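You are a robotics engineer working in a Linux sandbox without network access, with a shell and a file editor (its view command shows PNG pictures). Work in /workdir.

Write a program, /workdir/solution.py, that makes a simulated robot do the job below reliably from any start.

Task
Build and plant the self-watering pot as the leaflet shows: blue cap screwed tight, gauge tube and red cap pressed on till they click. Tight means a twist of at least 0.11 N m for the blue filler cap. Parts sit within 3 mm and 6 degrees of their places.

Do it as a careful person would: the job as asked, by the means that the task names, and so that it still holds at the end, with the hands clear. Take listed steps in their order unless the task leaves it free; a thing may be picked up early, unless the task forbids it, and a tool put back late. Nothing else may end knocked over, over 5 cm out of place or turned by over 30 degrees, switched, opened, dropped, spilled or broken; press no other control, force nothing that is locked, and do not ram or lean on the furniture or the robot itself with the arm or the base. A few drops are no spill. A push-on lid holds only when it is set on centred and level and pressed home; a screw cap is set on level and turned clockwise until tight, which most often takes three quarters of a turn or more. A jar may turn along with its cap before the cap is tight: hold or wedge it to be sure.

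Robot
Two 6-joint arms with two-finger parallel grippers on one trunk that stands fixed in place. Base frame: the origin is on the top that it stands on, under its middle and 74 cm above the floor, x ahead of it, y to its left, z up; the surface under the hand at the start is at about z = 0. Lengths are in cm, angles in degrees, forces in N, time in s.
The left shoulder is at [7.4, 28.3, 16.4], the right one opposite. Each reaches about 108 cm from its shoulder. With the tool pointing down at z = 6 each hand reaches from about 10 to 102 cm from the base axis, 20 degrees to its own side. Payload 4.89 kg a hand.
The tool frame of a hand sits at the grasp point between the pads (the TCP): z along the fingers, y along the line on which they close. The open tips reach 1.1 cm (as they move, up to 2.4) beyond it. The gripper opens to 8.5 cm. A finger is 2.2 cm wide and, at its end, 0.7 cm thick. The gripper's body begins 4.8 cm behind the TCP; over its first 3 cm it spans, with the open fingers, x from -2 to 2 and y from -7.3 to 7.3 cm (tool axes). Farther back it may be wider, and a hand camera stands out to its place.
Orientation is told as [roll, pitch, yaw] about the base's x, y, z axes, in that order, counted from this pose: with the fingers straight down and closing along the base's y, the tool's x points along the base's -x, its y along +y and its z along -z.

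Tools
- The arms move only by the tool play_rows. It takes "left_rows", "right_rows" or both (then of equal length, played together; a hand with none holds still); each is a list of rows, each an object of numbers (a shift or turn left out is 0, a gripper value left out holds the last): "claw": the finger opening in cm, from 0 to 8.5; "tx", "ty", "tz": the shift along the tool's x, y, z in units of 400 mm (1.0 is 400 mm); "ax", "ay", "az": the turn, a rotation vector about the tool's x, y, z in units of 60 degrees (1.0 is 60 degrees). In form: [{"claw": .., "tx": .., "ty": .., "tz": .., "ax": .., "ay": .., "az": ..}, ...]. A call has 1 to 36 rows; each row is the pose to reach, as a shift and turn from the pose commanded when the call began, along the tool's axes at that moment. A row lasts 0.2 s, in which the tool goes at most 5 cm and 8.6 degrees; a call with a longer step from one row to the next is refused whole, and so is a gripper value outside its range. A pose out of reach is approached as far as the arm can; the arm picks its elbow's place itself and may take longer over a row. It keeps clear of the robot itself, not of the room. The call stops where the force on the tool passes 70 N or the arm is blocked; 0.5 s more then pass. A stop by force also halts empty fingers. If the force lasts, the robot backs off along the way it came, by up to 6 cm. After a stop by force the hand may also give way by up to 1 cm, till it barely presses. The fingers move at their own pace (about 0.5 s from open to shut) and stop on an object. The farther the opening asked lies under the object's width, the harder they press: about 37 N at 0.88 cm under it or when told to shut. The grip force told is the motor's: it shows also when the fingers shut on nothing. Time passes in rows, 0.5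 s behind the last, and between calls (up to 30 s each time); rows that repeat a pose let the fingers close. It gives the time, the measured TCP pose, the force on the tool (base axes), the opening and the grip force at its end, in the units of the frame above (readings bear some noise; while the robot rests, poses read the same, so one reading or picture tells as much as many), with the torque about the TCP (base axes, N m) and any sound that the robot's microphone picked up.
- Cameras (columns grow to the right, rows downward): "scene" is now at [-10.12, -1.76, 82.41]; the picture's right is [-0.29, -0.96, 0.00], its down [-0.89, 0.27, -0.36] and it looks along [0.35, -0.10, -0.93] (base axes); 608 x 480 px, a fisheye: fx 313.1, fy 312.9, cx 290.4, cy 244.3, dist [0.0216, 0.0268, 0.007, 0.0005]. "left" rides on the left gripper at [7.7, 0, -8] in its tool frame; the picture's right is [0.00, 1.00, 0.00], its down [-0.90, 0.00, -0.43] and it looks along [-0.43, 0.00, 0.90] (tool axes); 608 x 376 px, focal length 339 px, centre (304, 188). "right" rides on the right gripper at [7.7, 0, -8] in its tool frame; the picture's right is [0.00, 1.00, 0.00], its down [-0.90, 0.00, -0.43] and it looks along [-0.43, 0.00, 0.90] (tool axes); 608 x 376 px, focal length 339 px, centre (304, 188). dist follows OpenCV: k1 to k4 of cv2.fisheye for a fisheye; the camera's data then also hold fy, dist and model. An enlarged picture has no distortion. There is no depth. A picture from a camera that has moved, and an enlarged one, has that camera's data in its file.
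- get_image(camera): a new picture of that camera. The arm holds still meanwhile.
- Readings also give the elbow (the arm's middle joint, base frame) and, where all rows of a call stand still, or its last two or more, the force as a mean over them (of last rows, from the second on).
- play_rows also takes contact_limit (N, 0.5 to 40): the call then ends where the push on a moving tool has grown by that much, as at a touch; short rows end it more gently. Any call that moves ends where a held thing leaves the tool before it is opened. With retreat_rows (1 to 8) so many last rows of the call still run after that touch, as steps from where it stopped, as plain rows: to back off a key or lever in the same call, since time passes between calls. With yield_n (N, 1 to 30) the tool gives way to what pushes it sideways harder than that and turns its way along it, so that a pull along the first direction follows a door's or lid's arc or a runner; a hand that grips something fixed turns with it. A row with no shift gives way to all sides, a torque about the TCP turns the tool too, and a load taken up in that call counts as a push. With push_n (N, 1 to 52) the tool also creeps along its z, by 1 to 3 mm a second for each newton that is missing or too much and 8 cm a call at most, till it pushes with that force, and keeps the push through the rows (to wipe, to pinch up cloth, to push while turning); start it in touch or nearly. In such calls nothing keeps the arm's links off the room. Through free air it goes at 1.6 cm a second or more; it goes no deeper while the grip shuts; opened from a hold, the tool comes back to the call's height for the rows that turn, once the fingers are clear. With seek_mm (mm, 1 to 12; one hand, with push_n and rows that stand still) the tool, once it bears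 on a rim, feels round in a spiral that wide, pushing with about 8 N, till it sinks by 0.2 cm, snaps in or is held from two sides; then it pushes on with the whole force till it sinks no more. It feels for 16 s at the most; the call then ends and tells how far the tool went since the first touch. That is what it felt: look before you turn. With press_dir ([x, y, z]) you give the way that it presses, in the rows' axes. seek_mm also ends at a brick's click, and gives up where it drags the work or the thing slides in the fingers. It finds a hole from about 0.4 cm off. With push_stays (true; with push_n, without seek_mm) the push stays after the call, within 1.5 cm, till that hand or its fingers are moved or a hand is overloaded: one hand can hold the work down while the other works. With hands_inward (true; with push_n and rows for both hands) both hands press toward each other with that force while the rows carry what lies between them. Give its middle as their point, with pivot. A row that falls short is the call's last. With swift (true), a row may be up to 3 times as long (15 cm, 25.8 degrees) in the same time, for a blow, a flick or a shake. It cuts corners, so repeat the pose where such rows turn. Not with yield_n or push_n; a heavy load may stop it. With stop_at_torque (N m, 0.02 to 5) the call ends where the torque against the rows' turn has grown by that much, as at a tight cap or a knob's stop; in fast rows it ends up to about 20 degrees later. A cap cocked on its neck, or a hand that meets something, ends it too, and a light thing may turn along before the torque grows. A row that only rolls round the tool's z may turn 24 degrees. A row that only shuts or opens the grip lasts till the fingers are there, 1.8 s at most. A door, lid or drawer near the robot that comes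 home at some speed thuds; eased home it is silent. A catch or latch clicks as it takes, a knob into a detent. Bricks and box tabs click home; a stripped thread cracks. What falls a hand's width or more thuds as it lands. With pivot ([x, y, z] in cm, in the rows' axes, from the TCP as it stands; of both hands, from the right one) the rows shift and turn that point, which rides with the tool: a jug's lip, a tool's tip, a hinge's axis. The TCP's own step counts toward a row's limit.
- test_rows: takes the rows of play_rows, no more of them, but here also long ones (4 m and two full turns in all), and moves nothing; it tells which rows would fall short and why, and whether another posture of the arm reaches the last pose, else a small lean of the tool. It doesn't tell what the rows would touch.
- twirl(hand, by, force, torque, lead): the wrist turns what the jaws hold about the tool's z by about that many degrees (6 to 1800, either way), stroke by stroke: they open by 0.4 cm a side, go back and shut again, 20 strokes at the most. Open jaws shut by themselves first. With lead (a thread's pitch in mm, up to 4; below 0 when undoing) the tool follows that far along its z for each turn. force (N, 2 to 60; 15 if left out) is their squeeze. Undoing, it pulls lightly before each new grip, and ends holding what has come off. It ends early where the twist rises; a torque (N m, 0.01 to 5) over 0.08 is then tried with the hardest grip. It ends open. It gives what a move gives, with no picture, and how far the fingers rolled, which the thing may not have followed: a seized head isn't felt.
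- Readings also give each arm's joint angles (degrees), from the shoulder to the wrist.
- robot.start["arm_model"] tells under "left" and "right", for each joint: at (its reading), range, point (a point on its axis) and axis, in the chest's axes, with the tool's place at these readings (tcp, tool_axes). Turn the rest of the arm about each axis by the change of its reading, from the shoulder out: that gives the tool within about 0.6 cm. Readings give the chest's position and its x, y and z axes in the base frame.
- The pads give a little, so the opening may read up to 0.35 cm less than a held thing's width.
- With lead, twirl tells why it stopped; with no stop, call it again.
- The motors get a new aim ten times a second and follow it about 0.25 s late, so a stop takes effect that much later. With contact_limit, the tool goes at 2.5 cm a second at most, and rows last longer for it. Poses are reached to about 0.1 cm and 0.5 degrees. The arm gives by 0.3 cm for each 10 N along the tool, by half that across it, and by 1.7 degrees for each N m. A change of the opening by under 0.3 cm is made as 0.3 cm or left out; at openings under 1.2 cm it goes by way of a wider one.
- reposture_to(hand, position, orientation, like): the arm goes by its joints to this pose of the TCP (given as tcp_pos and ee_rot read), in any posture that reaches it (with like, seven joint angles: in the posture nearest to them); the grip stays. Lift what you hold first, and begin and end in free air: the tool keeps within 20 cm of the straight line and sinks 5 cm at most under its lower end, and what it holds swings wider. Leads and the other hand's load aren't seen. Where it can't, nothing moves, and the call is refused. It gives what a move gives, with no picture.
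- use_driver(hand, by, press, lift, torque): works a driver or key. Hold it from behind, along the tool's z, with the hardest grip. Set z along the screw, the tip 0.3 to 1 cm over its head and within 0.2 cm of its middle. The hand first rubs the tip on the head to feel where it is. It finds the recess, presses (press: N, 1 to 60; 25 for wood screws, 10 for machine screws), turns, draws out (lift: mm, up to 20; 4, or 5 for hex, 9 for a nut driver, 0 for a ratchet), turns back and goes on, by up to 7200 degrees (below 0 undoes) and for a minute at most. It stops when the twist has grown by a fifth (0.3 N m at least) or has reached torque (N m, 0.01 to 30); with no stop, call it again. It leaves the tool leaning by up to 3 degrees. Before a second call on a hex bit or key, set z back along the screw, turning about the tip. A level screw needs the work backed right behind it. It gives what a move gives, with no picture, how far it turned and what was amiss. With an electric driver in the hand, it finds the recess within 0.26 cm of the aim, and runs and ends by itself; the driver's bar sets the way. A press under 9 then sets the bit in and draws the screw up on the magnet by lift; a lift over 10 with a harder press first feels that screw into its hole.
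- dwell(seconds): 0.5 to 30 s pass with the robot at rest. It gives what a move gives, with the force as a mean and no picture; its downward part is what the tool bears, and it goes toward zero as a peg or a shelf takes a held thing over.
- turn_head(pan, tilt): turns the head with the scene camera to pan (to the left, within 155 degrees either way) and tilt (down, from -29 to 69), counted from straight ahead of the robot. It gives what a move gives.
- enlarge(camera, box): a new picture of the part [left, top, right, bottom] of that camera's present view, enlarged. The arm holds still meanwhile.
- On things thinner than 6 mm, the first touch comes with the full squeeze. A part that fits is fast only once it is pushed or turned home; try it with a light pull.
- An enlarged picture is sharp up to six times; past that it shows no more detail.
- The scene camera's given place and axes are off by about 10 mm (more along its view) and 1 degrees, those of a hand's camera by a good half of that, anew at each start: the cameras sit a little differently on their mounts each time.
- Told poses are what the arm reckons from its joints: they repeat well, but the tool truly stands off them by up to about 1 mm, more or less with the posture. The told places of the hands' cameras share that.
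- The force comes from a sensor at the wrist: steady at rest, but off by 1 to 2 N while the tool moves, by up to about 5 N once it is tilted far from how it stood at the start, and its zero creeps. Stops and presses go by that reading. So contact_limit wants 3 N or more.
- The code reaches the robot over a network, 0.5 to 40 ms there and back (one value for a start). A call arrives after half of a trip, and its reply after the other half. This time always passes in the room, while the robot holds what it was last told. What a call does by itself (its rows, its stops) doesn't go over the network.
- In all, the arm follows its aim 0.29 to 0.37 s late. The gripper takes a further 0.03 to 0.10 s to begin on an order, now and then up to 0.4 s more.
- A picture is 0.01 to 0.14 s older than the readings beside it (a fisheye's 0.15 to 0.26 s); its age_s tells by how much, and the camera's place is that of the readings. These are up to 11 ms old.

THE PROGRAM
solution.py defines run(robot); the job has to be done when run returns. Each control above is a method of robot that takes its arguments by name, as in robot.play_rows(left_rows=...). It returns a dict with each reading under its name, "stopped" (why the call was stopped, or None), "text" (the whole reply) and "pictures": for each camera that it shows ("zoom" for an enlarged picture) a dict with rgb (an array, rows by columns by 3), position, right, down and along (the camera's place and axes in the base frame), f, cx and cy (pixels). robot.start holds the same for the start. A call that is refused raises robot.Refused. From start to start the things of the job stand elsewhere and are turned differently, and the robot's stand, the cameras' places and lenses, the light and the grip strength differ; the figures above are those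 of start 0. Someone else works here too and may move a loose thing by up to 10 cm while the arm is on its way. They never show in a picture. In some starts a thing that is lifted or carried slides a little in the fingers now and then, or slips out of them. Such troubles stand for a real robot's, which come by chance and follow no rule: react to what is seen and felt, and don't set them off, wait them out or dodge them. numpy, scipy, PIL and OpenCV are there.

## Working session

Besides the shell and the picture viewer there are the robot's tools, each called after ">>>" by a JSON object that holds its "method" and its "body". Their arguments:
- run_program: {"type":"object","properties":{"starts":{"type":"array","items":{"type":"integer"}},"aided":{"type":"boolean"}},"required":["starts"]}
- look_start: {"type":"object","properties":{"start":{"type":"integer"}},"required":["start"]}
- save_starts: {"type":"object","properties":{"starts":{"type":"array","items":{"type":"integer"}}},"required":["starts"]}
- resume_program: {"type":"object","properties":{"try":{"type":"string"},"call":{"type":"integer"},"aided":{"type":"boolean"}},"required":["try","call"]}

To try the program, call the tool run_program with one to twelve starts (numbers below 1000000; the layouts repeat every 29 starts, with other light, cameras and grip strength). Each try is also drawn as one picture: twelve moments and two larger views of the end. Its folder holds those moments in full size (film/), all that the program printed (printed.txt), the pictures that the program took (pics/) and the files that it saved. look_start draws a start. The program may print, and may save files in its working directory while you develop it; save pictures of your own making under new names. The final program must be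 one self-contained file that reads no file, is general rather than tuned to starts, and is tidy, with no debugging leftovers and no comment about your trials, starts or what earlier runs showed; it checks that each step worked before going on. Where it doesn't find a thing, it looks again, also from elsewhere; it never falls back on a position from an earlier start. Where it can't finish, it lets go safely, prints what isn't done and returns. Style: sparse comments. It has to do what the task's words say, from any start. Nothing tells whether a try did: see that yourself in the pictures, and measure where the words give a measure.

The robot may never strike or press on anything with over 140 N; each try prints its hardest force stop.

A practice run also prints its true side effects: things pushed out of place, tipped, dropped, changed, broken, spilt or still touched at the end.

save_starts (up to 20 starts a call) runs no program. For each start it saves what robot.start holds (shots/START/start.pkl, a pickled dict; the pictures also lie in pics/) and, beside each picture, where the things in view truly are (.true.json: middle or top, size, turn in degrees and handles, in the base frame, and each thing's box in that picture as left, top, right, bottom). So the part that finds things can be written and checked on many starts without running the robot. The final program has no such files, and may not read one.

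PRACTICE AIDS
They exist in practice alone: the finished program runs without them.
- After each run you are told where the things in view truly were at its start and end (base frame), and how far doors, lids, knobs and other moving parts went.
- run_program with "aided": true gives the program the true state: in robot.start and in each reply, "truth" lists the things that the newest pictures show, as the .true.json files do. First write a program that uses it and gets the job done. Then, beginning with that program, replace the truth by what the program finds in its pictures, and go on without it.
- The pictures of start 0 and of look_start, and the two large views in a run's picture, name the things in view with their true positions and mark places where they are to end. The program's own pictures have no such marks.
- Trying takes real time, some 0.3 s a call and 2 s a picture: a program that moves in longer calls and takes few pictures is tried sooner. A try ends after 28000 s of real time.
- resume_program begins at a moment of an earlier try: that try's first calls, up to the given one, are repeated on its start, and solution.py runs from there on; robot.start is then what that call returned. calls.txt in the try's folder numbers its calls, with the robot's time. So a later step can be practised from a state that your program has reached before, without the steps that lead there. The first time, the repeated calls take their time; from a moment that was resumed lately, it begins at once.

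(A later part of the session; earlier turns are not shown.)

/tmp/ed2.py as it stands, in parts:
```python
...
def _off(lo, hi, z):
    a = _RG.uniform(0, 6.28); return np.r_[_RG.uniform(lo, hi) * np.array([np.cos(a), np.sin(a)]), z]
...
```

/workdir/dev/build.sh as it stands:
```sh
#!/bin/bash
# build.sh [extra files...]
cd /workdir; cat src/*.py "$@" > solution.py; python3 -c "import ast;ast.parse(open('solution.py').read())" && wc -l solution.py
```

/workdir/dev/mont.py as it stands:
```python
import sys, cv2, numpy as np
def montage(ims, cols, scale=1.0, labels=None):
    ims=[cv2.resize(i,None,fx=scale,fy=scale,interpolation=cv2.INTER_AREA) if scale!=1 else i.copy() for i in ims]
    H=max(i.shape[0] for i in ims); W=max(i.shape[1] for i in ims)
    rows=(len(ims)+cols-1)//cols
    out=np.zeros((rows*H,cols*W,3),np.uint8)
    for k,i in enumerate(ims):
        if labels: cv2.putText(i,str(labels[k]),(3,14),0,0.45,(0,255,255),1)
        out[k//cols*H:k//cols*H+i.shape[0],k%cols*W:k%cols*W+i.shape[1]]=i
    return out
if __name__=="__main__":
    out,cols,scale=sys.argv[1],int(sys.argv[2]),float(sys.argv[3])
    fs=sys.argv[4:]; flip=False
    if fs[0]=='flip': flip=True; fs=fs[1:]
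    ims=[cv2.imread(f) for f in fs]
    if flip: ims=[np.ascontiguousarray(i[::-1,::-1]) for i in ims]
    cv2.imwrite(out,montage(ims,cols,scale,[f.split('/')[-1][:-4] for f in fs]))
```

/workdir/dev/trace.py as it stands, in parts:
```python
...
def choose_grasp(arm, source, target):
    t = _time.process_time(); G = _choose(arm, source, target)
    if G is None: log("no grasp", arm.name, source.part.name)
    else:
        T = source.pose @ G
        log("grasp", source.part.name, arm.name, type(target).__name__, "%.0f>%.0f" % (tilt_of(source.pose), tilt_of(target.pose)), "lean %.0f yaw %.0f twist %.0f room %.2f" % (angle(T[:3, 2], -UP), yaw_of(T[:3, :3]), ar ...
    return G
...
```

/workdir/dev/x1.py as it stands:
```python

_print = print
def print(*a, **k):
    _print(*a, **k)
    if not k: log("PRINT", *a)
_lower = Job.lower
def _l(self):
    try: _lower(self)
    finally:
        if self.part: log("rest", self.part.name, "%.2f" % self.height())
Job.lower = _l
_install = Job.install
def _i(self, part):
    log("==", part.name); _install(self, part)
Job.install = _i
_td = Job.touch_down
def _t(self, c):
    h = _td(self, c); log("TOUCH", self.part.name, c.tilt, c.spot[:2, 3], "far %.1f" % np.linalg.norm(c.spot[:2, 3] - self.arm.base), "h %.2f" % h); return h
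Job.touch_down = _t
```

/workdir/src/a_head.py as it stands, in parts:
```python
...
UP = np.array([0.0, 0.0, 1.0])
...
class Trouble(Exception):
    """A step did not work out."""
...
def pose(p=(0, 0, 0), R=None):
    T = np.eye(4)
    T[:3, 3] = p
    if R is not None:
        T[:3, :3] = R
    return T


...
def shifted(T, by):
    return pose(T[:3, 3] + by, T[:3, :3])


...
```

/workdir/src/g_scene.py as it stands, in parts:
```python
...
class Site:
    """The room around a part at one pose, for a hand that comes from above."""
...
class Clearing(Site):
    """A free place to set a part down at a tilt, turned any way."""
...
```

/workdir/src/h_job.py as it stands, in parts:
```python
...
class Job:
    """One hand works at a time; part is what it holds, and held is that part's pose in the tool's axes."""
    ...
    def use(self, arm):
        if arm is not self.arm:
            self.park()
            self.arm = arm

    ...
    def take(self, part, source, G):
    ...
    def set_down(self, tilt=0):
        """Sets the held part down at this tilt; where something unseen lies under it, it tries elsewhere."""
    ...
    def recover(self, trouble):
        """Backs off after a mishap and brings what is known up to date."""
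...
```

View /workdir/runs/041_start60004/film.png

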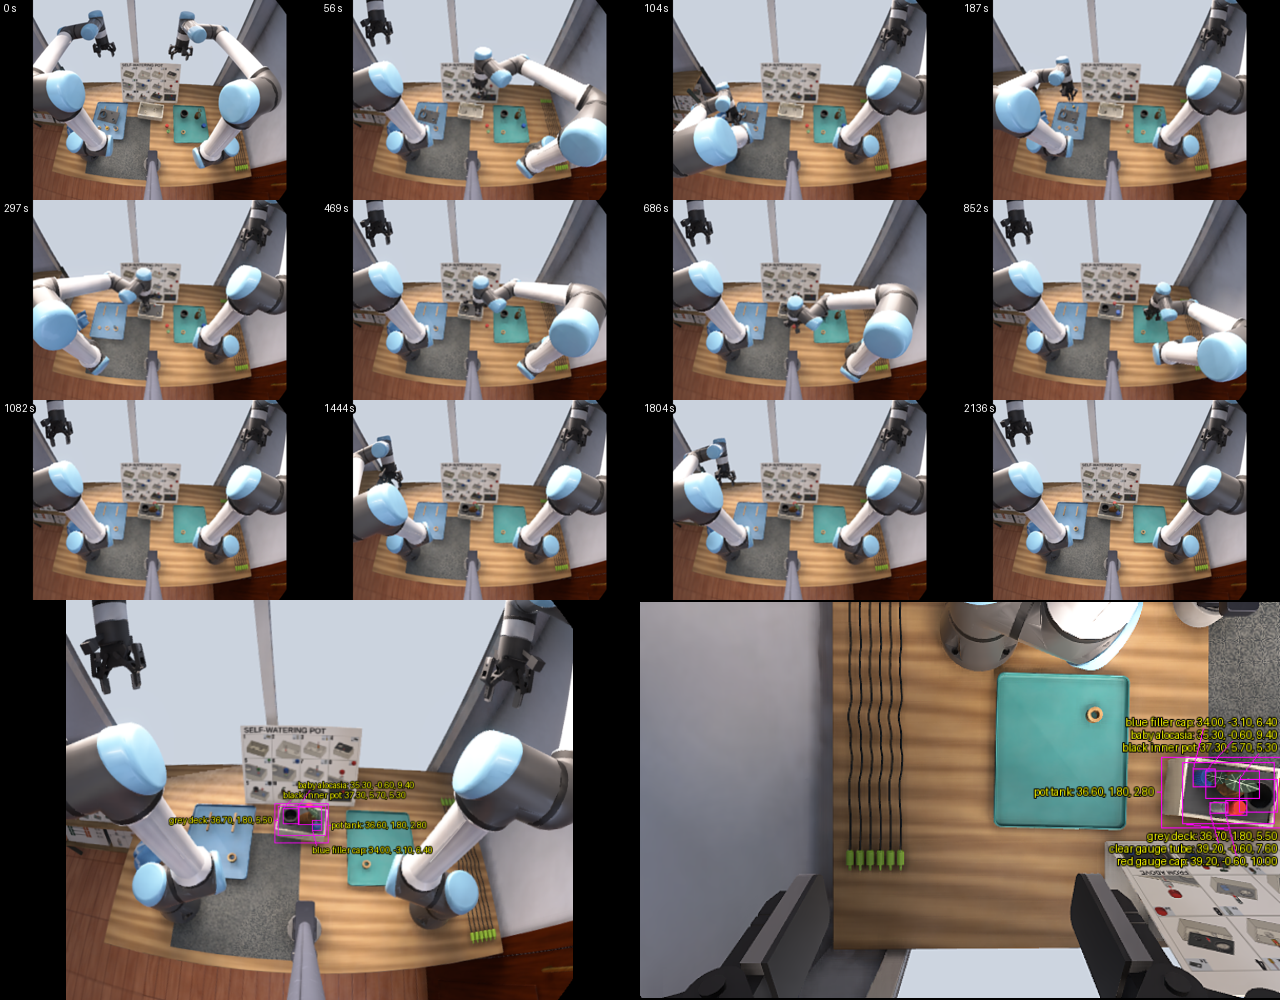

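```bash
cd /workdir && awk '$1>884 && $1<900' runs/041_start60004/log.txt | cut -c1-170; python3 dev/mont.py /tmp/m.png 3 0.7 runs/041_start60004/ov/{221,222,224,225,226,227,236,237,336}.jpg
```

```text
 884.2 #221 track_assembly ? q0.63 p1.00 n1297 at [36.65  1.71  0.  ] d [ 0.06 -0.12  0.  ] r [0. 0. 0.] t0
 884.2 #222 inspect PLANT q0.32 p0.31 n259 at [37.19  5.58  3.04] d [ 0.03 -0.13 -0.61] r [1.1 0.2 0.1] t1
 884.2 #223 inspect PLANT q0.23 p0.32 n275 at [37.19  5.67  4.27] d [ 0.03 -0.03 -0.18] r [0.1 0.5 0.1] t0
 887.0 #224 sightings1 PLANT q0.38 p0.70 n253 at [38.45 -0.61  7.24] d [-0.15 -0.32  0.28] r [-31.3  11.5  -3.6] t88
 887.0 #225 sightings1 PLANT q0.19 p0.67 n219 at [38.64  0.45  7.11] d [0.09 0.06 0.15] r [12.9 -3.3  0.3] t87
 887.0 #226 sightings1 PLANT q0.35 p0.62 n226 at [33.91  1.86  6.56] d [-0.09 -0.1  -0.4 ] r [ 13.3 -12.2   4.1] t82
 887.0 #227 sightings1 PLANT q0.24 p0.57 n224 at [38.13 -1.79  7.26] d [-0.02 -0.77  0.3 ] r [ 7.7 -5.5 -6.4] t90
 887.0 #228 sightings1 PLANT q0.24 p0.62 n210 at [33.99  0.95  7.14] d [ 0.27 -0.06  0.18] r [15.9 -1.9 -1.9] t87
 887.0 #229 sightings1 PLANT q0.24 p0.64 n228 at [38.26 -1.36  7.25] d [ 0.02 -0.33  0.29] r [-5.2 -2.6 -6.5] t90
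 887.0 #230 sightings1 PLANT q0.28 p0.63 n236 at [36.95  0.41  6.74] d [-0.2   0.22 -0.21] r [11.   2.2  1.6] t82
 887.0 #231 sightings1 PLANT q0.26 p0.70 n270 at [35.8   1.54  7.15] d [0.12 0.09 0.19] r [ 2.2 -4.8 -2.5] t89
 887.0 #232 sightings1 PLANT q0.28 p0.58 n242 at [37.22  0.79  6.7 ] d [-0.01  0.21 -0.25] r [-0.2  3.7  2.5] t82
 887.0 #233 sightings1 PLANT q0.20 p0.46 n232 at [39.03  1.62  6.99] d [-0.01 -0.15  0.04] r [-4.1  0.6 -1.4] t86
 887.0 #234 sightings1 PLANT q0.20 p0.41 n304 at [28.63 15.82 -0.  ] d [-0.26  0.33 -0.  ] r [0.  0.  1.4] t0
 887.0 #235 sightings1 PLANT q0.17 p0.39 n247 at [37.81  5.44  5.1 ] d [-0.52  0.19  0.  ] r [ 0.  0. -3.] t0
 897.3 #236 confirm2 PLANT q0.29 p0.13 n233 at [38.67 -0.23  8.2 ] d [0.22 0.38 0.96] r [-2.2  0.9  0.1] t88
```

View /tmp/m.png

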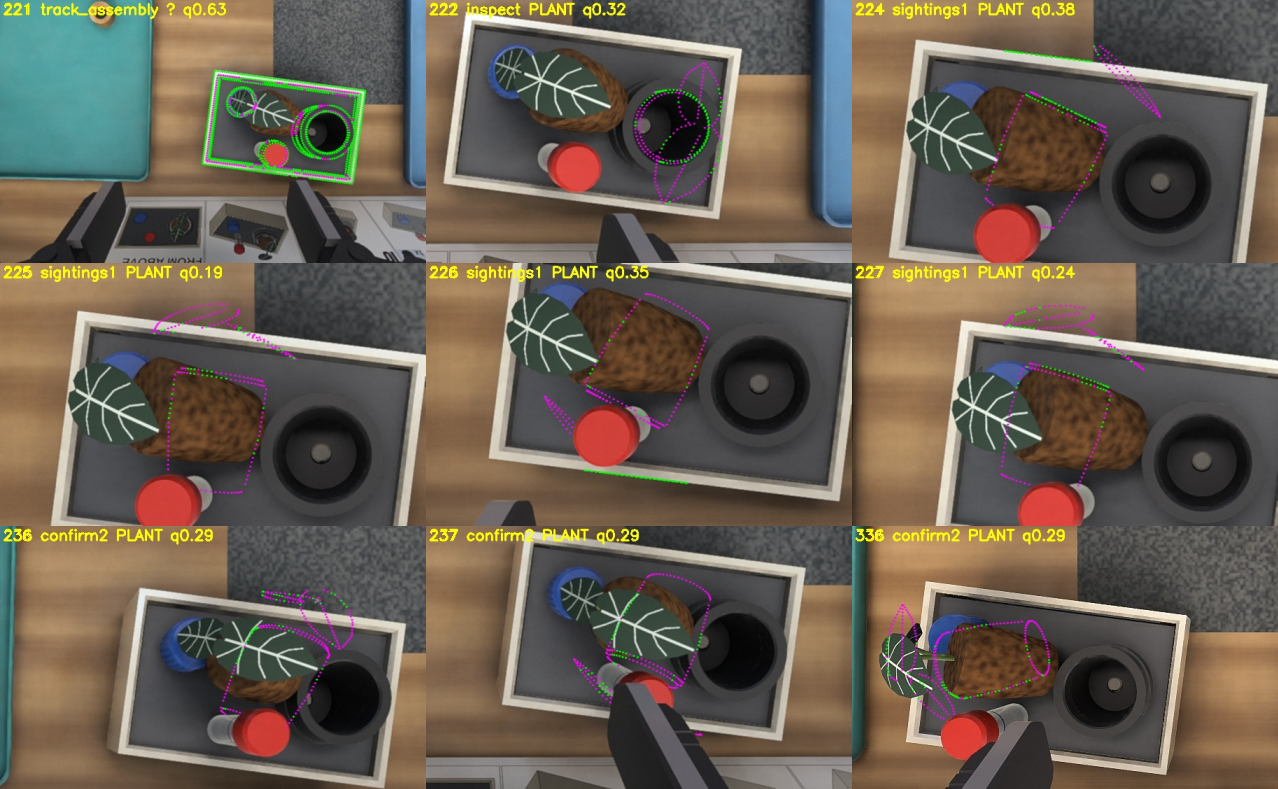

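```bash
cd /workdir && for d in runs/0{2[0-9],3[0-9],4[01]}_start*; do f=$d/printed.txt; [ -f $f ] || continue; if grep -q "left the tool" $f; then echo "$d | $(grep 'left the tool' $f | cut -d: -f1 | tr '\n' ',') | $(grep -h 'left the tool' $d/log.txt 2>/dev/null | grep -o 'tcp \[[^]]*\]' | head -2 | tr '\n' ' ') | $(tail -1 $f | cut -c1-60)"; fi; done; ls -d runs/0{2[0-9],3[0-9],4[01]}_start* | wc -l
```

```text
runs/021_start21003 | float, | tcp [22.76 13.9  14.94]  | FAILED the float would not go on
runs/022_start21003 | float, | tcp [22.72 13.89 14.96]  | OK
runs/028_start36 | plant, | tcp [ 33.3  -29.66   8.51]  | The pot is built and planted.
runs/028_start42 | plant, | tcp [ 40.15 -30.95  15.14]  | The pot is built and planted.
runs/028_start43 | float, | tcp [33.46 17.49 14.86]  | The pot is built and planted.
runs/030_start15013 | deck, | tcp [36.92 26.39 12.56]  | OK
runs/030_start21014 | float, | tcp [39.95  8.17 15.02]  | OK
runs/030_start48012 | plant, | tcp [25.13 -4.05 14.85]  | OK
runs/034_start51 | deck, | tcp [35.19 34.96  5.62]  | The pot is built and planted.
runs/034_start57 | plant, | tcp [26.53 -0.9  17.12]  | The pot is built and planted.
runs/035_start69 | plant, | tcp [ 40.02 -35.99  18.41]  | The pot is built and planted.
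runs/041_start60004 | plant, | tcp [36.95  5.67 18.46]  | Not done: plant.
165
```

```bash
cd /workdir && rm -rf /tmp/src_041 && cp -r src /tmp/src_041 && python3 - <<'EOF'
s=open('dev/x4.py').read()
if '_S == 6' not in s:
    s=s.replace('''    _lw(self)
''','''    if _S == 6 and self.part is _ARMED[0]: _ARMED[0] = None; _go(self.arm, shifted(self.arm.tool, 2 * UP)); _spill(self, _off(1.5, 8, 0))
    _lw(self)
''')
open('dev/x4.py','w').write(s)
EOF
dev/build.sh dev/trace.py dev/x1.py dev/x4.py
```

```text
1758 solution.py
```

>>> {"method": "run_program", "body": {"starts": [68000,68001,68002,68003,68004,68005,68006,68007,68008,68009,68010,68011], "aided": true}}

```text
start 68000: the program ran to its end; ended at 830 s after 513 calls; force stops 0; side effects: none; picture: runs/042_start68000/film.png
truly, at the start (base frame, cm): pot tank middle [38.5, 4.6, 2.8], turned -15.0 degrees; yellow float middle [28.0, 32.0, 4.2], turned -90.0 degrees; grey deck middle [48.9, 35.1, 2.4], turned -8.0 degrees; green strainer middle [33.1, -25.4, 2.1], turned -16.0 degrees; black inner pot middle [41.0, -21.0, 2.6], turned -90.0 degrees; baby alocasia middle [40.3, -31.0, 4.5], turned -90.0 degrees; blue filler cap middle [34.9, -36.2, 1.6], turned 24.0 degrees; clear gauge tube middle [28.0, 25.5, 2.9], turned -90.0 degrees; red gauge cap middle [25.7, -9.3, 0.7], turned 73.0 degrees; self-watering pot leaflet middle [61.4, 2.0, 13.3], turned -90.0 degrees; blue planter tray middle [35.0, 32.0, 0.8], turned -90.0 degrees; teal planter tray middle [35.0, -26.0, 0.8], turned -90.0 degrees
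truly, at the end (base frame, cm): pot tank middle [38.5, 4.6, 2.8], turned -15.0 degrees; yellow float middle [41.2, 6.8, 4.6], turned -143.0 degrees; grey deck middle [38.6, 4.7, 5.5], turned -15.0 degrees; black inner pot middle [34.8, 5.7, 5.3], turned -59.0 degrees; baby alocasia middle [34.8, 6.0, 7.7], turned -15.0 degrees; blue filler cap middle [43.2, 1.4, 6.4], turned 115.0 degrees; clear gauge tube middle [41.3, 6.9, 7.6], turned -134.0 degrees; red gauge cap middle [41.3, 6.9, 10.0], turned 28.0 degrees
plant: the right hand did not get there (stopped in row 6 (right hand): the held thing left the tool; the commanded pose is now the measured one)
plant: slipped
OK

start 68001: the program ran to its end; ended at 877 s after 534 calls; force stops 0; side effects: none; picture: runs/042_start68001/film.png
truly, at the start (base frame, cm): pot tank middle [29.7, -7.0, 2.8], turned 123.0 degrees; grey deck middle [38.9, 23.9, 2.1], turned -81.0 degrees; green strainer middle [33.9, -42.3, 2.1], turned 115.0 degrees; black inner pot middle [41.0, -26.0, 2.6], turned -90.0 degrees; baby alocasia middle [40.3, -36.0, 4.5], turned -90.0 degrees; blue filler cap middle [31.5, -27.7, 1.6], turned 171.0 degrees; self-watering pot leaflet middle [60.5, -2.0, 13.3], turned -90.0 degrees; tube plug middle [54.3, -62.0, 0.7], turned 90.0 degrees; tube plug middle [54.3, -63.9, 0.7], turned 90.0 degrees; tube plug middle [54.3, -65.8, 0.7], turned 90.0 degrees; tube plug middle [54.3, -67.7, 0.7], turned 90.0 degrees; tube plug middle [54.3, -69.6, 0.7], turned 90.0 degrees; teal planter tray middle [35.0, -31.0, 0.8], turned -90.0 degrees; tube plug middle [54.3, -71.5, 0.7], turned 90.0 degrees; blue planter tray middle [35.0, 27.0, 0.8], turned -90.0 degrees
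truly, at the end (base frame, cm): pot tank middle [29.7, -7.0, 2.8], turned 122.0 degrees; clay wick middle [31.9, -10.4, 2.2], turned -178.0 degrees; yellow float middle [26.3, -6.8, 4.6], turned -148.0 degrees; grey deck middle [29.7, -7.0, 5.5], turned 122.0 degrees; black inner pot middle [31.8, -10.4, 5.3], turned -74.0 degrees; baby alocasia middle [31.5, -10.6, 7.7], turned 122.0 degrees; blue filler cap middle [28.7, -1.5, 6.4], turned -141.0 degrees; clear gauge tube middle [26.3, -6.8, 7.6], turned -132.0 degrees; red gauge cap middle [26.3, -6.8, 10.0], turned 43.0 degrees
plant: slipped
OK

start 68002: the program ran to its end; ended at 755 s after 449 calls; force stops 0; side effects: none; picture: runs/042_start68002/film.png
truly, at the start (base frame, cm): pot tank middle [31.9, -0.4, 2.8], turned -149.0 degrees; grey deck middle [41.0, 35.6, 2.0], turned -85.0 degrees; green strainer middle [31.9, -19.5, 2.1], turned 134.0 degrees; black inner pot middle [41.0, -21.0, 2.6], turned -90.0 degrees; baby alocasia middle [40.3, -31.0, 4.5], turned -90.0 degrees; blue filler cap middle [34.8, -45.2, 1.2], turned -32.0 degrees; clear gauge tube middle [28.0, 25.5, 2.9], turned -90.0 degrees; red gauge cap middle [23.2, -33.4, 1.1], turned -76.0 degrees; self-watering pot leaflet middle [60.8, 3.2, 13.3], turned -90.0 degrees; teal planter tray middle [35.0, -26.0, 0.8], turned -90.0 degrees; blue planter tray middle [35.0, 32.0, 0.8], turned -90.0 degrees
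truly, at the end (base frame, cm): pot tank middle [31.9, -0.4, 2.8], turned -150.0 degrees; grey deck middle [31.9, -0.3, 5.5], turned -150.0 degrees; black inner pot middle [35.4, 1.7, 5.3], turned -60.0 degrees; baby alocasia middle [35.6, 1.5, 7.7], turned -150.0 degrees; blue filler cap middle [26.4, -1.2, 6.4], turned 29.0 degrees; clear gauge tube middle [31.6, -3.7, 7.6], turned -119.0 degrees; red gauge cap middle [31.6, -3.7, 10.0], turned -60.0 degrees
plant: slipped
OK

start 68003: the program ran to its end; ended at 1071 s after 647 calls; force stops 0; side effects: none; picture: runs/042_start68003/film.png
truly, at the start (base frame, cm): pot tank middle [31.0, 2.7, 2.8], turned -135.0 degrees; yellow float middle [28.0, 32.0, 4.2], turned -90.0 degrees; grey deck middle [43.0, 35.0, 2.1], turned -131.0 degrees; green strainer middle [33.7, -32.8, 2.1], turned 54.0 degrees; black inner pot middle [41.0, -21.0, 2.6], turned -90.0 degrees; baby alocasia middle [40.3, -31.0, 4.5], turned -90.0 degrees; blue filler cap middle [23.3, -43.7, 1.2], turned -86.0 degrees; clear gauge tube middle [28.0, 25.5, 2.9], turned -90.0 degrees; red gauge cap middle [30.7, -21.7, 1.1], turned 85.0 degrees; self-watering pot leaflet middle [61.2, -0.7, 13.3], turned -91.0 degrees; teal planter tray middle [35.0, -26.0, 0.8], turned -90.0 degrees; blue planter tray middle [35.0, 32.0, 0.8], turned -90.0 degrees
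truly, at the end (base frame, cm): pot tank middle [31.0, 2.7, 2.8], turned -136.0 degrees; yellow float middle [31.6, -0.7, 4.6], turned -152.0 degrees; grey deck middle [31.1, 2.7, 5.5], turned -136.0 degrees; black inner pot middle [34.0, 5.5, 5.3], turned -60.0 degrees; baby alocasia middle [34.2, 5.3, 7.7], turned -136.0 degrees; blue filler cap middle [26.0, 0.5, 6.4], turned 80.0 degrees; clear gauge tube middle [31.6, -0.7, 7.6], turned -103.0 degrees; red gauge cap middle [31.6, -0.7, 10.0], turned 103.0 degrees
plant: slipped
OK

start 68004: the program ran to its end; ended at 962 s after 624 calls; force stops 0; side effects: none; picture: runs/042_start68004/film.png
truly, at the start (base frame, cm): pot tank middle [30.4, 0.2, 2.8], turned 16.0 degrees; grey deck middle [48.5, 34.1, 2.2], turned 51.0 degrees; green strainer middle [31.8, -31.6, 2.1], turned 174.0 degrees; black inner pot middle [39.6, -19.6, 2.6], turned -91.0 degrees; baby alocasia middle [38.8, -29.6, 4.5], turned -91.0 degrees; blue filler cap middle [30.7, -44.8, 1.2], turned -143.0 degrees; red gauge cap middle [31.7, -23.0, 1.1], turned -84.0 degrees; self-watering pot leaflet middle [60.5, 3.0, 13.3], turned -90.0 degrees; teal planter tray middle [33.6, -24.5, 0.8], turned -91.0 degrees; blue planter tray middle [35.0, 32.0, 0.8], turned -90.0 degrees; tube plug middle [54.3, -57.0, 0.7], turned 90.0 degrees
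truly, at the end (base frame, cm): pot tank middle [30.4, 0.2, 2.8], turned 16.0 degrees; clay wick middle [26.6, -0.9, 2.2], turned -180.0 degrees; yellow float middle [31.5, 3.5, 4.6], turned -122.0 degrees; grey deck middle [30.5, 0.3, 5.5], turned 16.0 degrees; black inner pot middle [26.6, -0.9, 5.3], turned -75.0 degrees; baby alocasia middle [26.5, -0.6, 7.7], turned 16.0 degrees; blue filler cap middle [36.0, -0.3, 6.4], turned -67.0 degrees; clear gauge tube middle [31.7, 3.5, 7.6], turned -119.0 degrees; red gauge cap middle [31.7, 3.5, 10.0], turned -81.0 degrees
plant: slipped
plant: the plant is not where it was
OK

start 68005: the program ran to its end; ended at 900 s after 508 calls; force stops 0; side effects: none; picture: runs/042_start68005/film.png
truly, at the start (base frame, cm): pot tank middle [39.6, 7.2, 2.8], turned 155.0 degrees; yellow float middle [28.0, 32.0, 4.2], turned -90.0 degrees; grey deck middle [39.5, 25.2, 2.1], turned -97.0 degrees; green strainer middle [25.6, -31.2, 2.1], turned 73.0 degrees; black inner pot middle [40.5, -21.9, 2.6], turned -92.0 degrees; baby alocasia middle [39.5, -31.8, 4.5], turned -92.0 degrees; blue filler cap middle [24.3, -9.6, 1.2], turned -23.0 degrees; clear gauge tube middle [28.0, 25.5, 2.9], turned -90.0 degrees; self-watering pot leaflet middle [61.3, -2.1, 13.3], turned -88.0 degrees; blue planter tray middle [35.0, 32.0, 0.8], turned -90.0 degrees; teal planter tray middle [34.3, -26.7, 0.8], turned -92.0 degrees
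truly, at the end (base frame, cm): pot tank middle [39.6, 7.2, 2.8], turned 155.0 degrees; yellow float middle [36.7, 5.5, 4.6], turned -153.0 degrees; grey deck middle [39.6, 7.2, 5.5], turned 154.0 degrees; black inner pot middle [43.3, 5.5, 5.3], turned -57.0 degrees; baby alocasia middle [43.1, 5.2, 7.7], turned 154.0 degrees; blue filler cap middle [35.8, 11.3, 6.4], turned -82.0 degrees; clear gauge tube middle [36.6, 5.5, 7.6], turned -99.0 degrees; red gauge cap middle [36.6, 5.5, 10.0], turned -139.0 degrees
plant: slipped
OK

start 68006: the program ran to its end; ended at 2851 s after 1662 calls; force stops 0; side effects: none; picture: runs/042_start68006/film.png
truly, at the start (base frame, cm): pot tank middle [29.4, -0.6, 2.8], turned -120.0 degrees; yellow float middle [23.0, 32.0, 4.2], turned -90.0 degrees; grey deck middle [34.9, 24.9, 2.1], turned 40.0 degrees; green strainer middle [28.5, -39.4, 1.7], turned -143.0 degrees; black inner pot middle [36.0, -21.0, 2.6], turned -90.0 degrees; baby alocasia middle [35.3, -31.0, 4.5], turned -90.0 degrees; clear gauge tube middle [23.0, 25.5, 2.9], turned -90.0 degrees; red gauge cap middle [29.9, -22.9, 1.1], turned 128.0 degrees; self-watering pot leaflet middle [55.5, 3.0, 13.3], turned -90.0 degrees; blue planter tray middle [30.0, 32.0, 0.8], turned -90.0 degrees; teal planter tray middle [30.0, -26.0, 0.8], turned -90.0 degrees
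truly, at the end (base frame, cm): pot tank middle [29.4, -0.5, 2.8], turned -120.0 degrees; clay wick middle [31.4, 2.9, 2.2], turned -150.0 degrees; grey deck middle [29.6, -0.5, 5.5], turned -120.0 degrees; black inner pot middle [31.5, 3.0, 5.3], turned -44.0 degrees; baby alocasia middle [44.9, 2.4, 4.5], turned 57.0 degrees; blue filler cap middle [25.2, -4.0, 6.4], turned 28.0 degrees; clear gauge tube middle [31.0, -3.6, 7.6], turned -105.0 degrees; red gauge cap middle [31.0, -3.6, 10.0], turned 124.0 degrees
plant: slipped
plant: the plant was not found
plant: no way to grip the plant
plant: the plant was not found
plant: no way to grip the plant
plant: the plant was not found
FAILED the plant would not go on

start 68007: the program ran to its end; ended at 700 s after 424 calls; force stops 0; side effects: none; picture: runs/042_start68007/film.png
truly, at the start (base frame, cm): pot tank middle [38.1, -2.2, 2.8], turned -95.0 degrees; grey deck middle [40.3, 26.2, 2.1], turned -40.0 degrees; green strainer middle [26.1, -9.7, 1.7], turned -32.0 degrees; black inner pot middle [41.0, -21.0, 2.6], turned -90.0 degrees; baby alocasia middle [40.3, -31.0, 4.5], turned -90.0 degrees; blue filler cap middle [27.6, -24.6, 1.6], turned -105.0 degrees; red gauge cap middle [32.8, -45.0, 0.7], turned 83.0 degrees; self-watering pot leaflet middle [60.5, 3.0, 13.3], turned -90.0 degrees; teal planter tray middle [35.0, -26.0, 0.8], turned -90.0 degrees; blue planter tray middle [35.0, 32.0, 0.8], turned -90.0 degrees
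truly, at the end (base frame, cm): pot tank middle [38.1, -2.1, 2.8], turned -95.0 degrees; clay wick middle [38.5, 1.9, 2.2], turned -155.0 degrees; yellow float middle [40.8, -4.4, 4.6], turned -150.0 degrees; grey deck middle [38.2, -2.1, 5.5], turned -95.0 degrees; black inner pot middle [38.6, 1.9, 5.3], turned -35.0 degrees; baby alocasia middle [38.9, 1.9, 7.7], turned -95.0 degrees; blue filler cap middle [35.7, -7.1, 6.4], turned -139.0 degrees; clear gauge tube middle [40.8, -4.4, 7.6], turned -125.0 degrees; red gauge cap middle [40.8, -4.4, 10.0], turned 163.0 degrees
plant: slipped
OK

start 68008: the program ran to its end; ended at 1295 s after 736 calls; force stops 0; side effects: none; picture: runs/042_start68008/film.png
truly, at the start (base frame, cm): pot tank middle [36.6, 1.8, 2.8], turned -97.0 degrees; grey deck middle [32.3, 32.9, 1.8], turned -101.0 degrees; green strainer middle [22.0, -10.2, 1.7], turned 119.0 degrees; black inner pot middle [35.0, -21.8, 2.6], turned -91.0 degrees; baby alocasia middle [34.0, -31.8, 4.5], turned -91.0 degrees; blue filler cap middle [26.5, -36.0, 1.6], turned 35.0 degrees; clear gauge tube middle [23.0, 25.5, 2.9], turned -90.0 degrees; red gauge cap middle [26.9, -9.5, 0.7], turned -31.0 degrees; self-watering pot leaflet middle [55.5, 3.0, 13.3], turned -90.0 degrees; blue planter tray middle [30.0, 32.0, 0.8], turned -90.0 degrees; teal planter tray middle [28.8, -26.7, 0.8], turned -91.0 degrees
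truly, at the end (base frame, cm): pot tank middle [36.6, 1.9, 2.8], turned -98.0 degrees; clay wick middle [37.2, 5.7, 2.2], turned -131.0 degrees; yellow float middle [39.2, -0.6, 4.6], turned -110.0 degrees; grey deck middle [36.7, 1.7, 5.5], turned -98.0 degrees; black inner pot middle [37.3, 5.6, 5.3], turned -51.0 degrees; baby alocasia middle [44.3, 1.1, 4.1], turned -141.0 degrees; blue filler cap middle [34.0, -3.1, 6.4], turned -180.0 degrees; clear gauge tube middle [39.2, -0.6, 7.6], turned -128.0 degrees; red gauge cap middle [39.2, -0.6, 10.0], turned -14.0 degrees
red cap: the red cap is not where it was
plant: slipped
plant: no way to grip the plant
plant: no way to grip the plant
plant: no way to grip the plant
FAILED the plant would not go on

start 68009: the program ran to its end; ended at 875 s after 500 calls; force stops 0; side effects: none; picture: runs/042_start68009/film.png
truly, at the start (base frame, cm): pot tank middle [36.8, 3.5, 2.8], turned 56.0 degrees; grey deck middle [41.0, 34.9, 2.1], turned 38.0 degrees; green strainer middle [32.4, -20.9, 2.1], turned 14.0 degrees; black inner pot middle [40.3, -20.5, 2.6], turned -93.0 degrees; baby alocasia middle [39.1, -30.5, 4.5], turned -93.0 degrees; blue filler cap middle [31.2, -15.8, 1.6], turned 32.0 degrees; red gauge cap middle [31.9, -32.5, 1.1], turned 133.0 degrees; self-watering pot leaflet middle [60.8, 3.6, 13.3], turned -91.0 degrees; blue planter tray middle [35.0, 32.0, 0.8], turned -90.0 degrees; teal planter tray middle [34.1, -25.2, 0.8], turned -93.0 degrees
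truly, at the end (base frame, cm): pot tank middle [36.9, 3.5, 2.8], turned 56.0 degrees; yellow float middle [35.7, 6.8, 4.6], turned 168.0 degrees; grey deck middle [36.9, 3.6, 5.5], turned 56.0 degrees; black inner pot middle [34.7, 0.3, 5.3], turned -67.0 degrees; baby alocasia middle [34.4, 0.5, 7.7], turned 55.0 degrees; blue filler cap middle [41.5, 6.7, 6.4], turned -17.0 degrees; clear gauge tube middle [35.7, 6.8, 7.6], turned -94.0 degrees; red gauge cap middle [35.7, 6.8, 10.0], turned 142.0 degrees
plant: slipped
OK

start 68010: the program ran to its end; ended at 710 s after 422 calls; force stops 0; side effects: none; picture: runs/042_start68010/film.png
truly, at the start (base frame, cm): pot tank middle [28.7, -0.1, 2.8], turned 73.0 degrees; grey deck middle [41.7, 34.2, 2.1], turned -170.0 degrees; green strainer middle [33.3, -16.4, 2.1], turned 65.0 degrees; black inner pot middle [41.0, -21.0, 2.6], turned -90.0 degrees; baby alocasia middle [40.3, -31.0, 4.5], turned -90.0 degrees; blue filler cap middle [24.7, -33.5, 1.6], turned -31.0 degrees; clear gauge tube middle [28.0, 25.5, 2.9], turned -90.0 degrees; red gauge cap middle [27.5, -39.8, 0.7], turned -168.0 degrees; self-watering pot leaflet middle [60.5, 3.0, 13.3], turned -90.0 degrees; teal planter tray middle [35.0, -26.0, 0.8], turned -90.0 degrees; blue planter tray middle [35.0, 32.0, 0.8], turned -90.0 degrees
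truly, at the end (base frame, cm): pot tank middle [28.7, -0.1, 2.8], turned 73.0 degrees; clay wick middle [27.5, -4.0, 2.2], turned -151.0 degrees; yellow float middle [26.6, 2.6, 4.6], turned 172.0 degrees; grey deck middle [28.7, -0.1, 5.5], turned 73.0 degrees; black inner pot middle [27.5, -3.9, 5.3], turned -32.0 degrees; baby alocasia middle [27.2, -3.8, 7.7], turned 72.0 degrees; blue filler cap middle [32.1, 4.3, 6.4], turned 118.0 degrees; clear gauge tube middle [26.6, 2.7, 7.6], turned -106.0 degrees; red gauge cap middle [26.6, 2.7, 10.0], turned -94.0 degrees
plant: slipped
OK

start 68011: the program ran to its end; ended at 723 s after 419 calls; force stops 0; side effects: none; picture: runs/042_start68011/film.png
truly, at the start (base frame, cm): pot tank middle [39.9, 2.4, 2.8], turned -63.0 degrees; grey deck middle [37.7, 36.8, 2.1], turned 69.0 degrees; green strainer middle [32.3, -31.6, 2.1], turned -144.0 degrees; black inner pot middle [40.5, -20.9, 2.6], turned -89.0 degrees; baby alocasia middle [40.0, -30.9, 4.5], turned -89.0 degrees; blue filler cap middle [24.7, -36.8, 1.6], turned 44.0 degrees; red gauge cap middle [34.0, -21.5, 1.1], turned -139.0 degrees; teal planter tray middle [34.6, -25.9, 0.8], turned -89.0 degrees; self-watering pot leaflet middle [61.3, 2.9, 13.3], turned -90.0 degrees; tube plug middle [54.3, -57.0, 0.7], turned 90.0 degrees; tube plug middle [54.3, -58.9, 0.7], turned 90.0 degrees; tube plug middle [54.3, -60.8, 0.7], turned 90.0 degrees; blue planter tray middle [35.0, 32.0, 0.8], turned -90.0 degrees; tube plug middle [54.3, -62.7, 0.7], turned 90.0 degrees
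truly, at the end (base frame, cm): pot tank middle [39.8, 2.4, 2.8], turned -63.0 degrees; grey deck middle [39.9, 2.5, 5.5], turned -63.0 degrees; black inner pot middle [38.2, 6.0, 5.3], turned -108.0 degrees; baby alocasia middle [38.4, 6.2, 7.7], turned -63.0 degrees; blue filler cap middle [40.5, -3.1, 6.4], turned 162.0 degrees; clear gauge tube middle [43.3, 1.9, 7.6], turned -93.0 degrees; red gauge cap middle [43.3, 1.9, 10.0], turned -128.0 degrees
plant: slipped
OK
```

```bash
cd /workdir && cat > dev/x7.py <<'EOF'

# parts are laid down or turned over on purpose before they are installed
_NO = int((re.findall(r"start(\d+)", _os.getcwd()) or [0])[-1])
_SETS = [("wick", "blue cap"), ("float", "red cap"), ("strainer", "gauge tube"), ("blue cap", "inner pot")][_NO % 4]
_inst = Job.install
def _in(self, part):
    if part.name in _SETS:
        try:
            for tilt in part.tilts[:1 + (part.name != "inner pot")]:
                arm = max(self.rig.arms, key=lambda a: a.side * part.pose[1, 3]); self.use(arm)
                src = Site(self.scene, part, part.pose); G = choose_grasp(arm, src, Clearing(self.scene, part, arm, tilt))
                if G is None: raise Trouble("no grasp")
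                self.take(part, src, G); self.set_down(tilt); print("laid", part.name, tilt)
        except Trouble as t:
            print("setup:", t); self.recover(t)
    _inst(self, part)
Job.install = _in
EOF
dev/build.sh dev/trace.py dev/x1.py dev/x7.py
```

```text
1709 solution.py
```

>>> {"method": "run_program", "body": {"starts": [70000,70001,70002,70003,70004,70005,70006,70007], "aided": true}}

```text
start 70000: the program ran to its end; ended at 800 s after 471 calls; force stops 0; side effects: none; picture: runs/043_start70000/film.png
truly, at the start (base frame, cm): pot tank middle [28.9, 4.9, 2.8], turned 19.0 degrees; yellow float middle [28.0, 32.0, 4.2], turned -90.0 degrees; grey deck middle [39.9, 35.0, 2.1], turned 87.0 degrees; green strainer middle [23.2, -31.7, 2.1], turned 108.0 degrees; black inner pot middle [41.0, -21.0, 2.6], turned -90.0 degrees; baby alocasia middle [40.3, -31.0, 4.5], turned -90.0 degrees; blue filler cap middle [33.2, -15.6, 1.6], turned -167.0 degrees; clear gauge tube middle [28.0, 25.5, 2.9], turned -90.0 degrees; self-watering pot leaflet middle [61.0, 0.2, 13.3], turned -90.0 degrees; teal planter tray middle [35.0, -26.0, 0.8], turned -90.0 degrees; blue planter tray middle [35.0, 32.0, 0.8], turned -90.0 degrees
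truly, at the end (base frame, cm): pot tank middle [28.9, 4.9, 2.8], turned 19.0 degrees; clay wick middle [25.2, 3.6, 2.2], turned 37.0 degrees; yellow float middle [29.8, 8.2, 4.6], turned -119.0 degrees; grey deck middle [29.0, 5.0, 5.5], turned 19.0 degrees; black inner pot middle [25.2, 3.7, 5.3], turned -41.0 degrees; baby alocasia middle [25.1, 4.0, 7.7], turned 20.0 degrees; blue filler cap middle [34.5, 4.8, 6.4], turned -178.0 degrees; clear gauge tube middle [29.9, 8.3, 7.6], turned -100.0 degrees; red gauge cap middle [29.9, 8.3, 10.0], turned -170.0 degrees
laid wick 90
laid blue cap 90
setup: no grasp
The pot is built and planted.

start 70001: the program ran to its end; ended at 826 s after 449 calls; force stops 0; side effects: none; picture: runs/043_start70001/film.png
truly, at the start (base frame, cm): pot tank middle [38.5, 4.6, 2.8], turned -15.0 degrees; grey deck middle [48.9, 35.1, 2.4], turned -8.0 degrees; green strainer middle [33.1, -25.4, 2.1], turned -16.0 degrees; black inner pot middle [41.0, -21.0, 2.6], turned -90.0 degrees; baby alocasia middle [40.3, -31.0, 4.5], turned -90.0 degrees; blue filler cap middle [34.9, -36.2, 1.6], turned 24.0 degrees; red gauge cap middle [25.7, -9.3, 0.7], turned 73.0 degrees; self-watering pot leaflet middle [61.4, 2.0, 13.3], turned -90.0 degrees; teal planter tray middle [35.0, -26.0, 0.8], turned -90.0 degrees; blue planter tray middle [35.0, 32.0, 0.8], turned -90.0 degrees
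truly, at the end (base frame, cm): pot tank middle [38.5, 4.6, 2.8], turned -15.0 degrees; clay wick middle [34.7, 5.6, 2.2], turned -150.0 degrees; yellow float middle [41.1, 6.8, 4.6], turned -137.0 degrees; grey deck middle [38.6, 4.6, 5.5], turned -15.0 degrees; black inner pot middle [34.7, 5.7, 5.3], turned -45.0 degrees; baby alocasia middle [34.8, 6.0, 7.7], turned -14.0 degrees; blue filler cap middle [43.1, 1.4, 6.4], turned 102.0 degrees; clear gauge tube middle [41.2, 6.8, 7.6], turned -75.0 degrees; red gauge cap middle [41.2, 6.8, 10.0], turned 91.0 degrees
laid float 92
laid red cap 90
setup: no grasp
The pot is built and planted.

start 70002: the program ran to its end; ended at 1380 s after 795 calls; force stops 0; side effects: none; picture: runs/043_start70002/film.png
truly, at the start (base frame, cm): pot tank middle [29.7, -7.0, 2.8], turned 123.0 degrees; yellow float middle [28.0, 27.0, 4.2], turned -90.0 degrees; grey deck middle [38.9, 23.9, 2.1], turned -81.0 degrees; green strainer middle [33.9, -42.3, 2.1], turned 115.0 degrees; black inner pot middle [41.0, -26.0, 2.6], turned -90.0 degrees; baby alocasia middle [40.3, -36.0, 4.5], turned -90.0 degrees; blue filler cap middle [31.5, -27.7, 1.6], turned 171.0 degrees; clear gauge tube middle [28.0, 20.5, 2.9], turned -90.0 degrees; red gauge cap middle [28.5, -47.7, 0.7], turned -68.0 degrees; self-watering pot leaflet middle [60.5, -2.0, 13.3], turned -90.0 degrees; teal planter tray middle [35.0, -31.0, 0.8], turned -90.0 degrees; tube plug middle [54.3, -62.0, 0.7], turned 90.0 degrees; tube plug middle [54.3, -63.9, 0.7], turned 90.0 degrees; tube plug middle [54.3, -65.8, 0.7], turned 90.0 degrees
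truly, at the end (base frame, cm): pot tank middle [29.7, -7.0, 2.8], turned 123.0 degrees; clay wick middle [31.9, -10.4, 2.2], turned -177.0 degrees; yellow float middle [26.2, -6.7, 4.6], turned -132.0 degrees; grey deck middle [29.7, -6.9, 5.5], turned 122.0 degrees; black inner pot middle [41.0, -26.0, 2.6], turned -90.0 degrees; baby alocasia middle [40.3, -36.0, 4.5], turned -90.0 degrees; blue filler cap middle [28.6, -1.4, 6.4], turned -115.0 degrees; clear gauge tube middle [35.2, 20.2, 1.3], turned 108.0 degrees; red gauge cap middle [28.5, -47.7, 0.7], turned -68.0 degrees
deck: the left hand did not get there (stopped in row 4 (left hand): the held thing left the tool; the commanded pose is now the measured one)
laid strainer 83
setup: no grasp
laid gauge tube 90
gauge tube: the gauge tube is not where it was
gauge tube: the gauge tube is not where it was
gauge tube: the gauge tube is not where it was
gauge tube: the left hand did not get there (out of reach)
gauge tube: no way to set the gauge tube down
gauge tube: no way to set the gauge tube down
gauge tube: no way to set the gauge tube down
Giving up: the gauge tube would not go on.
Not done: gauge tube, red cap, inner pot, plant.

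start 70003: the program ran to its end; ended at 955 s after 580 calls; force stops 0; side effects: none; picture: runs/043_start70003/film.png
truly, at the start (base frame, cm): pot tank middle [31.9, -0.4, 2.8], turned -149.0 degrees; yellow float middle [28.0, 32.0, 4.2], turned -90.0 degrees; grey deck middle [41.0, 35.6, 2.0], turned -85.0 degrees; green strainer middle [31.9, -19.5, 2.1], turned 134.0 degrees; black inner pot middle [41.0, -21.0, 2.6], turned -90.0 degrees; baby alocasia middle [40.3, -31.0, 4.5], turned -90.0 degrees; blue filler cap middle [34.8, -45.2, 1.2], turned -32.0 degrees; clear gauge tube middle [28.0, 25.5, 2.9], turned -90.0 degrees; red gauge cap middle [23.2, -33.4, 1.1], turned -76.0 degrees; self-watering pot leaflet middle [60.8, 3.2, 13.3], turned -90.0 degrees; blue planter tray middle [35.0, 32.0, 0.8], turned -90.0 degrees; teal planter tray middle [35.0, -26.0, 0.8], turned -90.0 degrees
truly, at the end (base frame, cm): pot tank middle [31.9, -0.4, 2.8], turned -149.0 degrees; clay wick middle [35.4, 1.6, 2.2], turned -164.0 degrees; yellow float middle [31.6, -3.9, 4.6], turned -171.0 degrees; grey deck middle [31.9, -0.5, 5.5], turned -149.0 degrees; black inner pot middle [35.4, 1.5, 5.3], turned -55.0 degrees; baby alocasia middle [35.5, 1.3, 7.7], turned -149.0 degrees; blue filler cap middle [26.4, -1.4, 6.4], turned 80.0 degrees; clear gauge tube middle [31.6, -3.9, 7.6], turned -118.0 degrees; red gauge cap middle [31.6, -3.9, 10.0], turned 0.0 degrees
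laid blue cap 90
setup: no grasp
setup: the inner pot is not where it was
plant: the right hand did not get there (stopped in row 5 (right hand): the held thing left the tool; the commanded pose is now the measured one)
plant: the right hand did not get there (stopped in row 15 (right hand): the held thing left the tool; the commanded pose is now the measured one)
The pot is built and planted.

start 70004: the program ran to its end; ended at 874 s after 512 calls; force stops 0; side effects: none; picture: runs/043_start70004/film.png
truly, at the start (base frame, cm): pot tank middle [31.0, 2.7, 2.8], turned -135.0 degrees; yellow float middle [28.0, 32.0, 4.2], turned -90.0 degrees; grey deck middle [43.0, 35.0, 2.1], turned -131.0 degrees; green strainer middle [33.7, -32.8, 2.1], turned 54.0 degrees; black inner pot middle [41.0, -21.0, 2.6], turned -90.0 degrees; baby alocasia middle [40.3, -31.0, 4.5], turned -90.0 degrees; clear gauge tube middle [28.0, 25.5, 2.9], turned -90.0 degrees; red gauge cap middle [30.7, -21.7, 1.1], turned 85.0 degrees; self-watering pot leaflet middle [61.2, -0.6, 13.3], turned -91.0 degrees; blue planter tray middle [35.0, 32.0, 0.8], turned -90.0 degrees; teal planter tray middle [35.0, -26.0, 0.8], turned -90.0 degrees; tube plug middle [54.3, -57.0, 0.7], turned 90.0 degrees; tube plug middle [54.3, -58.9, 0.7], turned 90.0 degrees
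truly, at the end (base frame, cm): pot tank middle [31.0, 2.8, 2.8], turned -136.0 degrees; clay wick middle [34.0, 5.6, 2.2], turned -132.0 degrees; yellow float middle [31.6, -0.7, 4.6], turned -153.0 degrees; grey deck middle [31.1, 2.9, 5.5], turned -136.0 degrees; black inner pot middle [34.0, 5.6, 5.3], turned -46.0 degrees; baby alocasia middle [34.2, 5.4, 7.7], turned -136.0 degrees; blue filler cap middle [25.9, 0.7, 6.4], turned -176.0 degrees; clear gauge tube middle [31.6, -0.5, 7.6], turned -136.0 degrees; red gauge cap middle [31.6, -0.5, 10.0], turned 68.0 degrees
laid wick 90
laid blue cap 90
laid blue cap 180
red cap: the red cap is not where it was
The pot is built and planted.

start 70005: the program ran to its end; ended at 1029 s after 611 calls; force stops 0; side effects: none; picture: runs/043_start70005/film.png
truly, at the start (base frame, cm): pot tank middle [30.4, 0.2, 2.8], turned 16.0 degrees; yellow float middle [28.0, 32.0, 4.2], turned -90.0 degrees; grey deck middle [48.5, 34.1, 2.2], turned 51.0 degrees; green strainer middle [31.8, -31.6, 2.1], turned 174.0 degrees; black inner pot middle [39.6, -19.5, 2.6], turned -90.0 degrees; baby alocasia middle [38.9, -29.5, 4.5], turned -90.0 degrees; clear gauge tube middle [28.0, 25.5, 2.9], turned -90.0 degrees; red gauge cap middle [31.7, -23.0, 1.1], turned -84.0 degrees; self-watering pot leaflet middle [60.5, 3.0, 13.3], turned -90.0 degrees; blue planter tray middle [35.0, 32.0, 0.8], turned -90.0 degrees; tube plug middle [54.3, -57.0, 0.7], turned 90.0 degrees; teal planter tray middle [33.6, -24.5, 0.8], turned -90.0 degrees; tube plug middle [54.3, -58.9, 0.7], turned 90.0 degrees; tube plug middle [54.3, -60.8, 0.7], turned 90.0 degrees
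truly, at the end (base frame, cm): pot tank middle [30.4, 0.2, 2.8], turned 16.0 degrees; clay wick middle [26.7, -0.9, 2.2], turned -61.0 degrees; yellow float middle [31.6, 3.4, 4.6], turned -67.0 degrees; grey deck middle [30.5, 0.3, 5.5], turned 16.0 degrees; black inner pot middle [26.7, -0.8, 5.3], turned -54.0 degrees; baby alocasia middle [26.6, -0.5, 7.7], turned 16.0 degrees; blue filler cap middle [36.1, -0.1, 6.4], turned 13.0 degrees; clear gauge tube middle [31.6, 3.6, 7.6], turned -134.0 degrees; red gauge cap middle [31.6, 3.6, 10.0], turned -131.0 degrees
laid float 92
float: the float is not where it was
laid red cap 90
laid red cap 180
The pot is built and planted.

start 70006: the program ran to its end; ended at 772 s after 444 calls; force stops 0; side effects: none; picture: runs/043_start70006/film.png
truly, at the start (base frame, cm): pot tank middle [39.6, 7.2, 2.8], turned 155.0 degrees; yellow float middle [28.0, 32.0, 4.2], turned -90.0 degrees; grey deck middle [39.5, 25.2, 2.1], turned -97.0 degrees; green strainer middle [25.6, -31.2, 2.1], turned 73.0 degrees; black inner pot middle [40.5, -21.9, 2.6], turned -92.0 degrees; baby alocasia middle [39.5, -31.8, 4.5], turned -92.0 degrees; blue filler cap middle [24.3, -9.6, 1.2], turned -23.0 degrees; clear gauge tube middle [28.0, 25.5, 2.9], turned -90.0 degrees; red gauge cap middle [34.3, -21.1, 1.1], turned -79.0 degrees; self-watering pot leaflet middle [61.3, -2.1, 13.3], turned -88.0 degrees; teal planter tray middle [34.3, -26.7, 0.8], turned -92.0 degrees; blue planter tray middle [35.0, 32.0, 0.8], turned -90.0 degrees
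truly, at the end (base frame, cm): pot tank middle [39.6, 7.2, 2.8], turned 155.0 degrees; yellow float middle [36.6, 5.4, 4.6], turned -164.0 degrees; grey deck middle [39.7, 7.2, 5.5], turned 154.0 degrees; black inner pot middle [43.3, 5.5, 5.3], turned -56.0 degrees; baby alocasia middle [43.2, 5.2, 7.7], turned 155.0 degrees; blue filler cap middle [35.8, 11.2, 6.4], turned -46.0 degrees; clear gauge tube middle [36.6, 5.5, 7.6], turned -121.0 degrees; red gauge cap middle [36.6, 5.5, 10.0], turned 0.0 degrees
laid strainer 83
setup: no grasp
laid gauge tube 90
The pot is built and planted.

start 70007: the program ran to its end; ended at 818 s after 451 calls; force stops 0; side effects: none; picture: runs/043_start70007/film.png
truly, at the start (base frame, cm): pot tank middle [29.4, -0.6, 2.8], turned -120.0 degrees; grey deck middle [34.9, 24.9, 2.1], turned 40.0 degrees; green strainer middle [28.5, -39.4, 1.7], turned -143.0 degrees; black inner pot middle [36.0, -21.0, 2.6], turned -90.0 degrees; baby alocasia middle [35.3, -31.0, 4.5], turned -90.0 degrees; clear gauge tube middle [23.0, 25.5, 2.9], turned -90.0 degrees; red gauge cap middle [29.9, -22.9, 1.1], turned 128.0 degrees; self-watering pot leaflet middle [55.5, 3.0, 13.3], turned -90.0 degrees; teal planter tray middle [30.0, -26.0, 0.8], turned -90.0 degrees; tube plug middle [49.3, -57.0, 0.7], turned 90.0 degrees; tube plug middle [49.3, -58.9, 0.7], turned 90.0 degrees
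truly, at the end (base frame, cm): pot tank middle [29.4, -0.5, 2.8], turned -121.0 degrees; clay wick middle [31.4, 2.9, 2.2], turned -151.0 degrees; yellow float middle [30.8, -3.8, 4.6], turned -102.0 degrees; grey deck middle [29.4, -0.6, 5.5], turned -121.0 degrees; black inner pot middle [31.5, 2.8, 5.3], turned -46.0 degrees; baby alocasia middle [31.7, 2.7, 7.7], turned -121.0 degrees; blue filler cap middle [25.0, -4.1, 6.4], turned 174.0 degrees; clear gauge tube middle [30.8, -3.8, 7.6], turned -150.0 degrees; red gauge cap middle [30.8, -3.8, 10.0], turned -157.0 degrees
laid blue cap 90
laid blue cap 180
setup: the inner pot is not where it was
The pot is built and planted.
```

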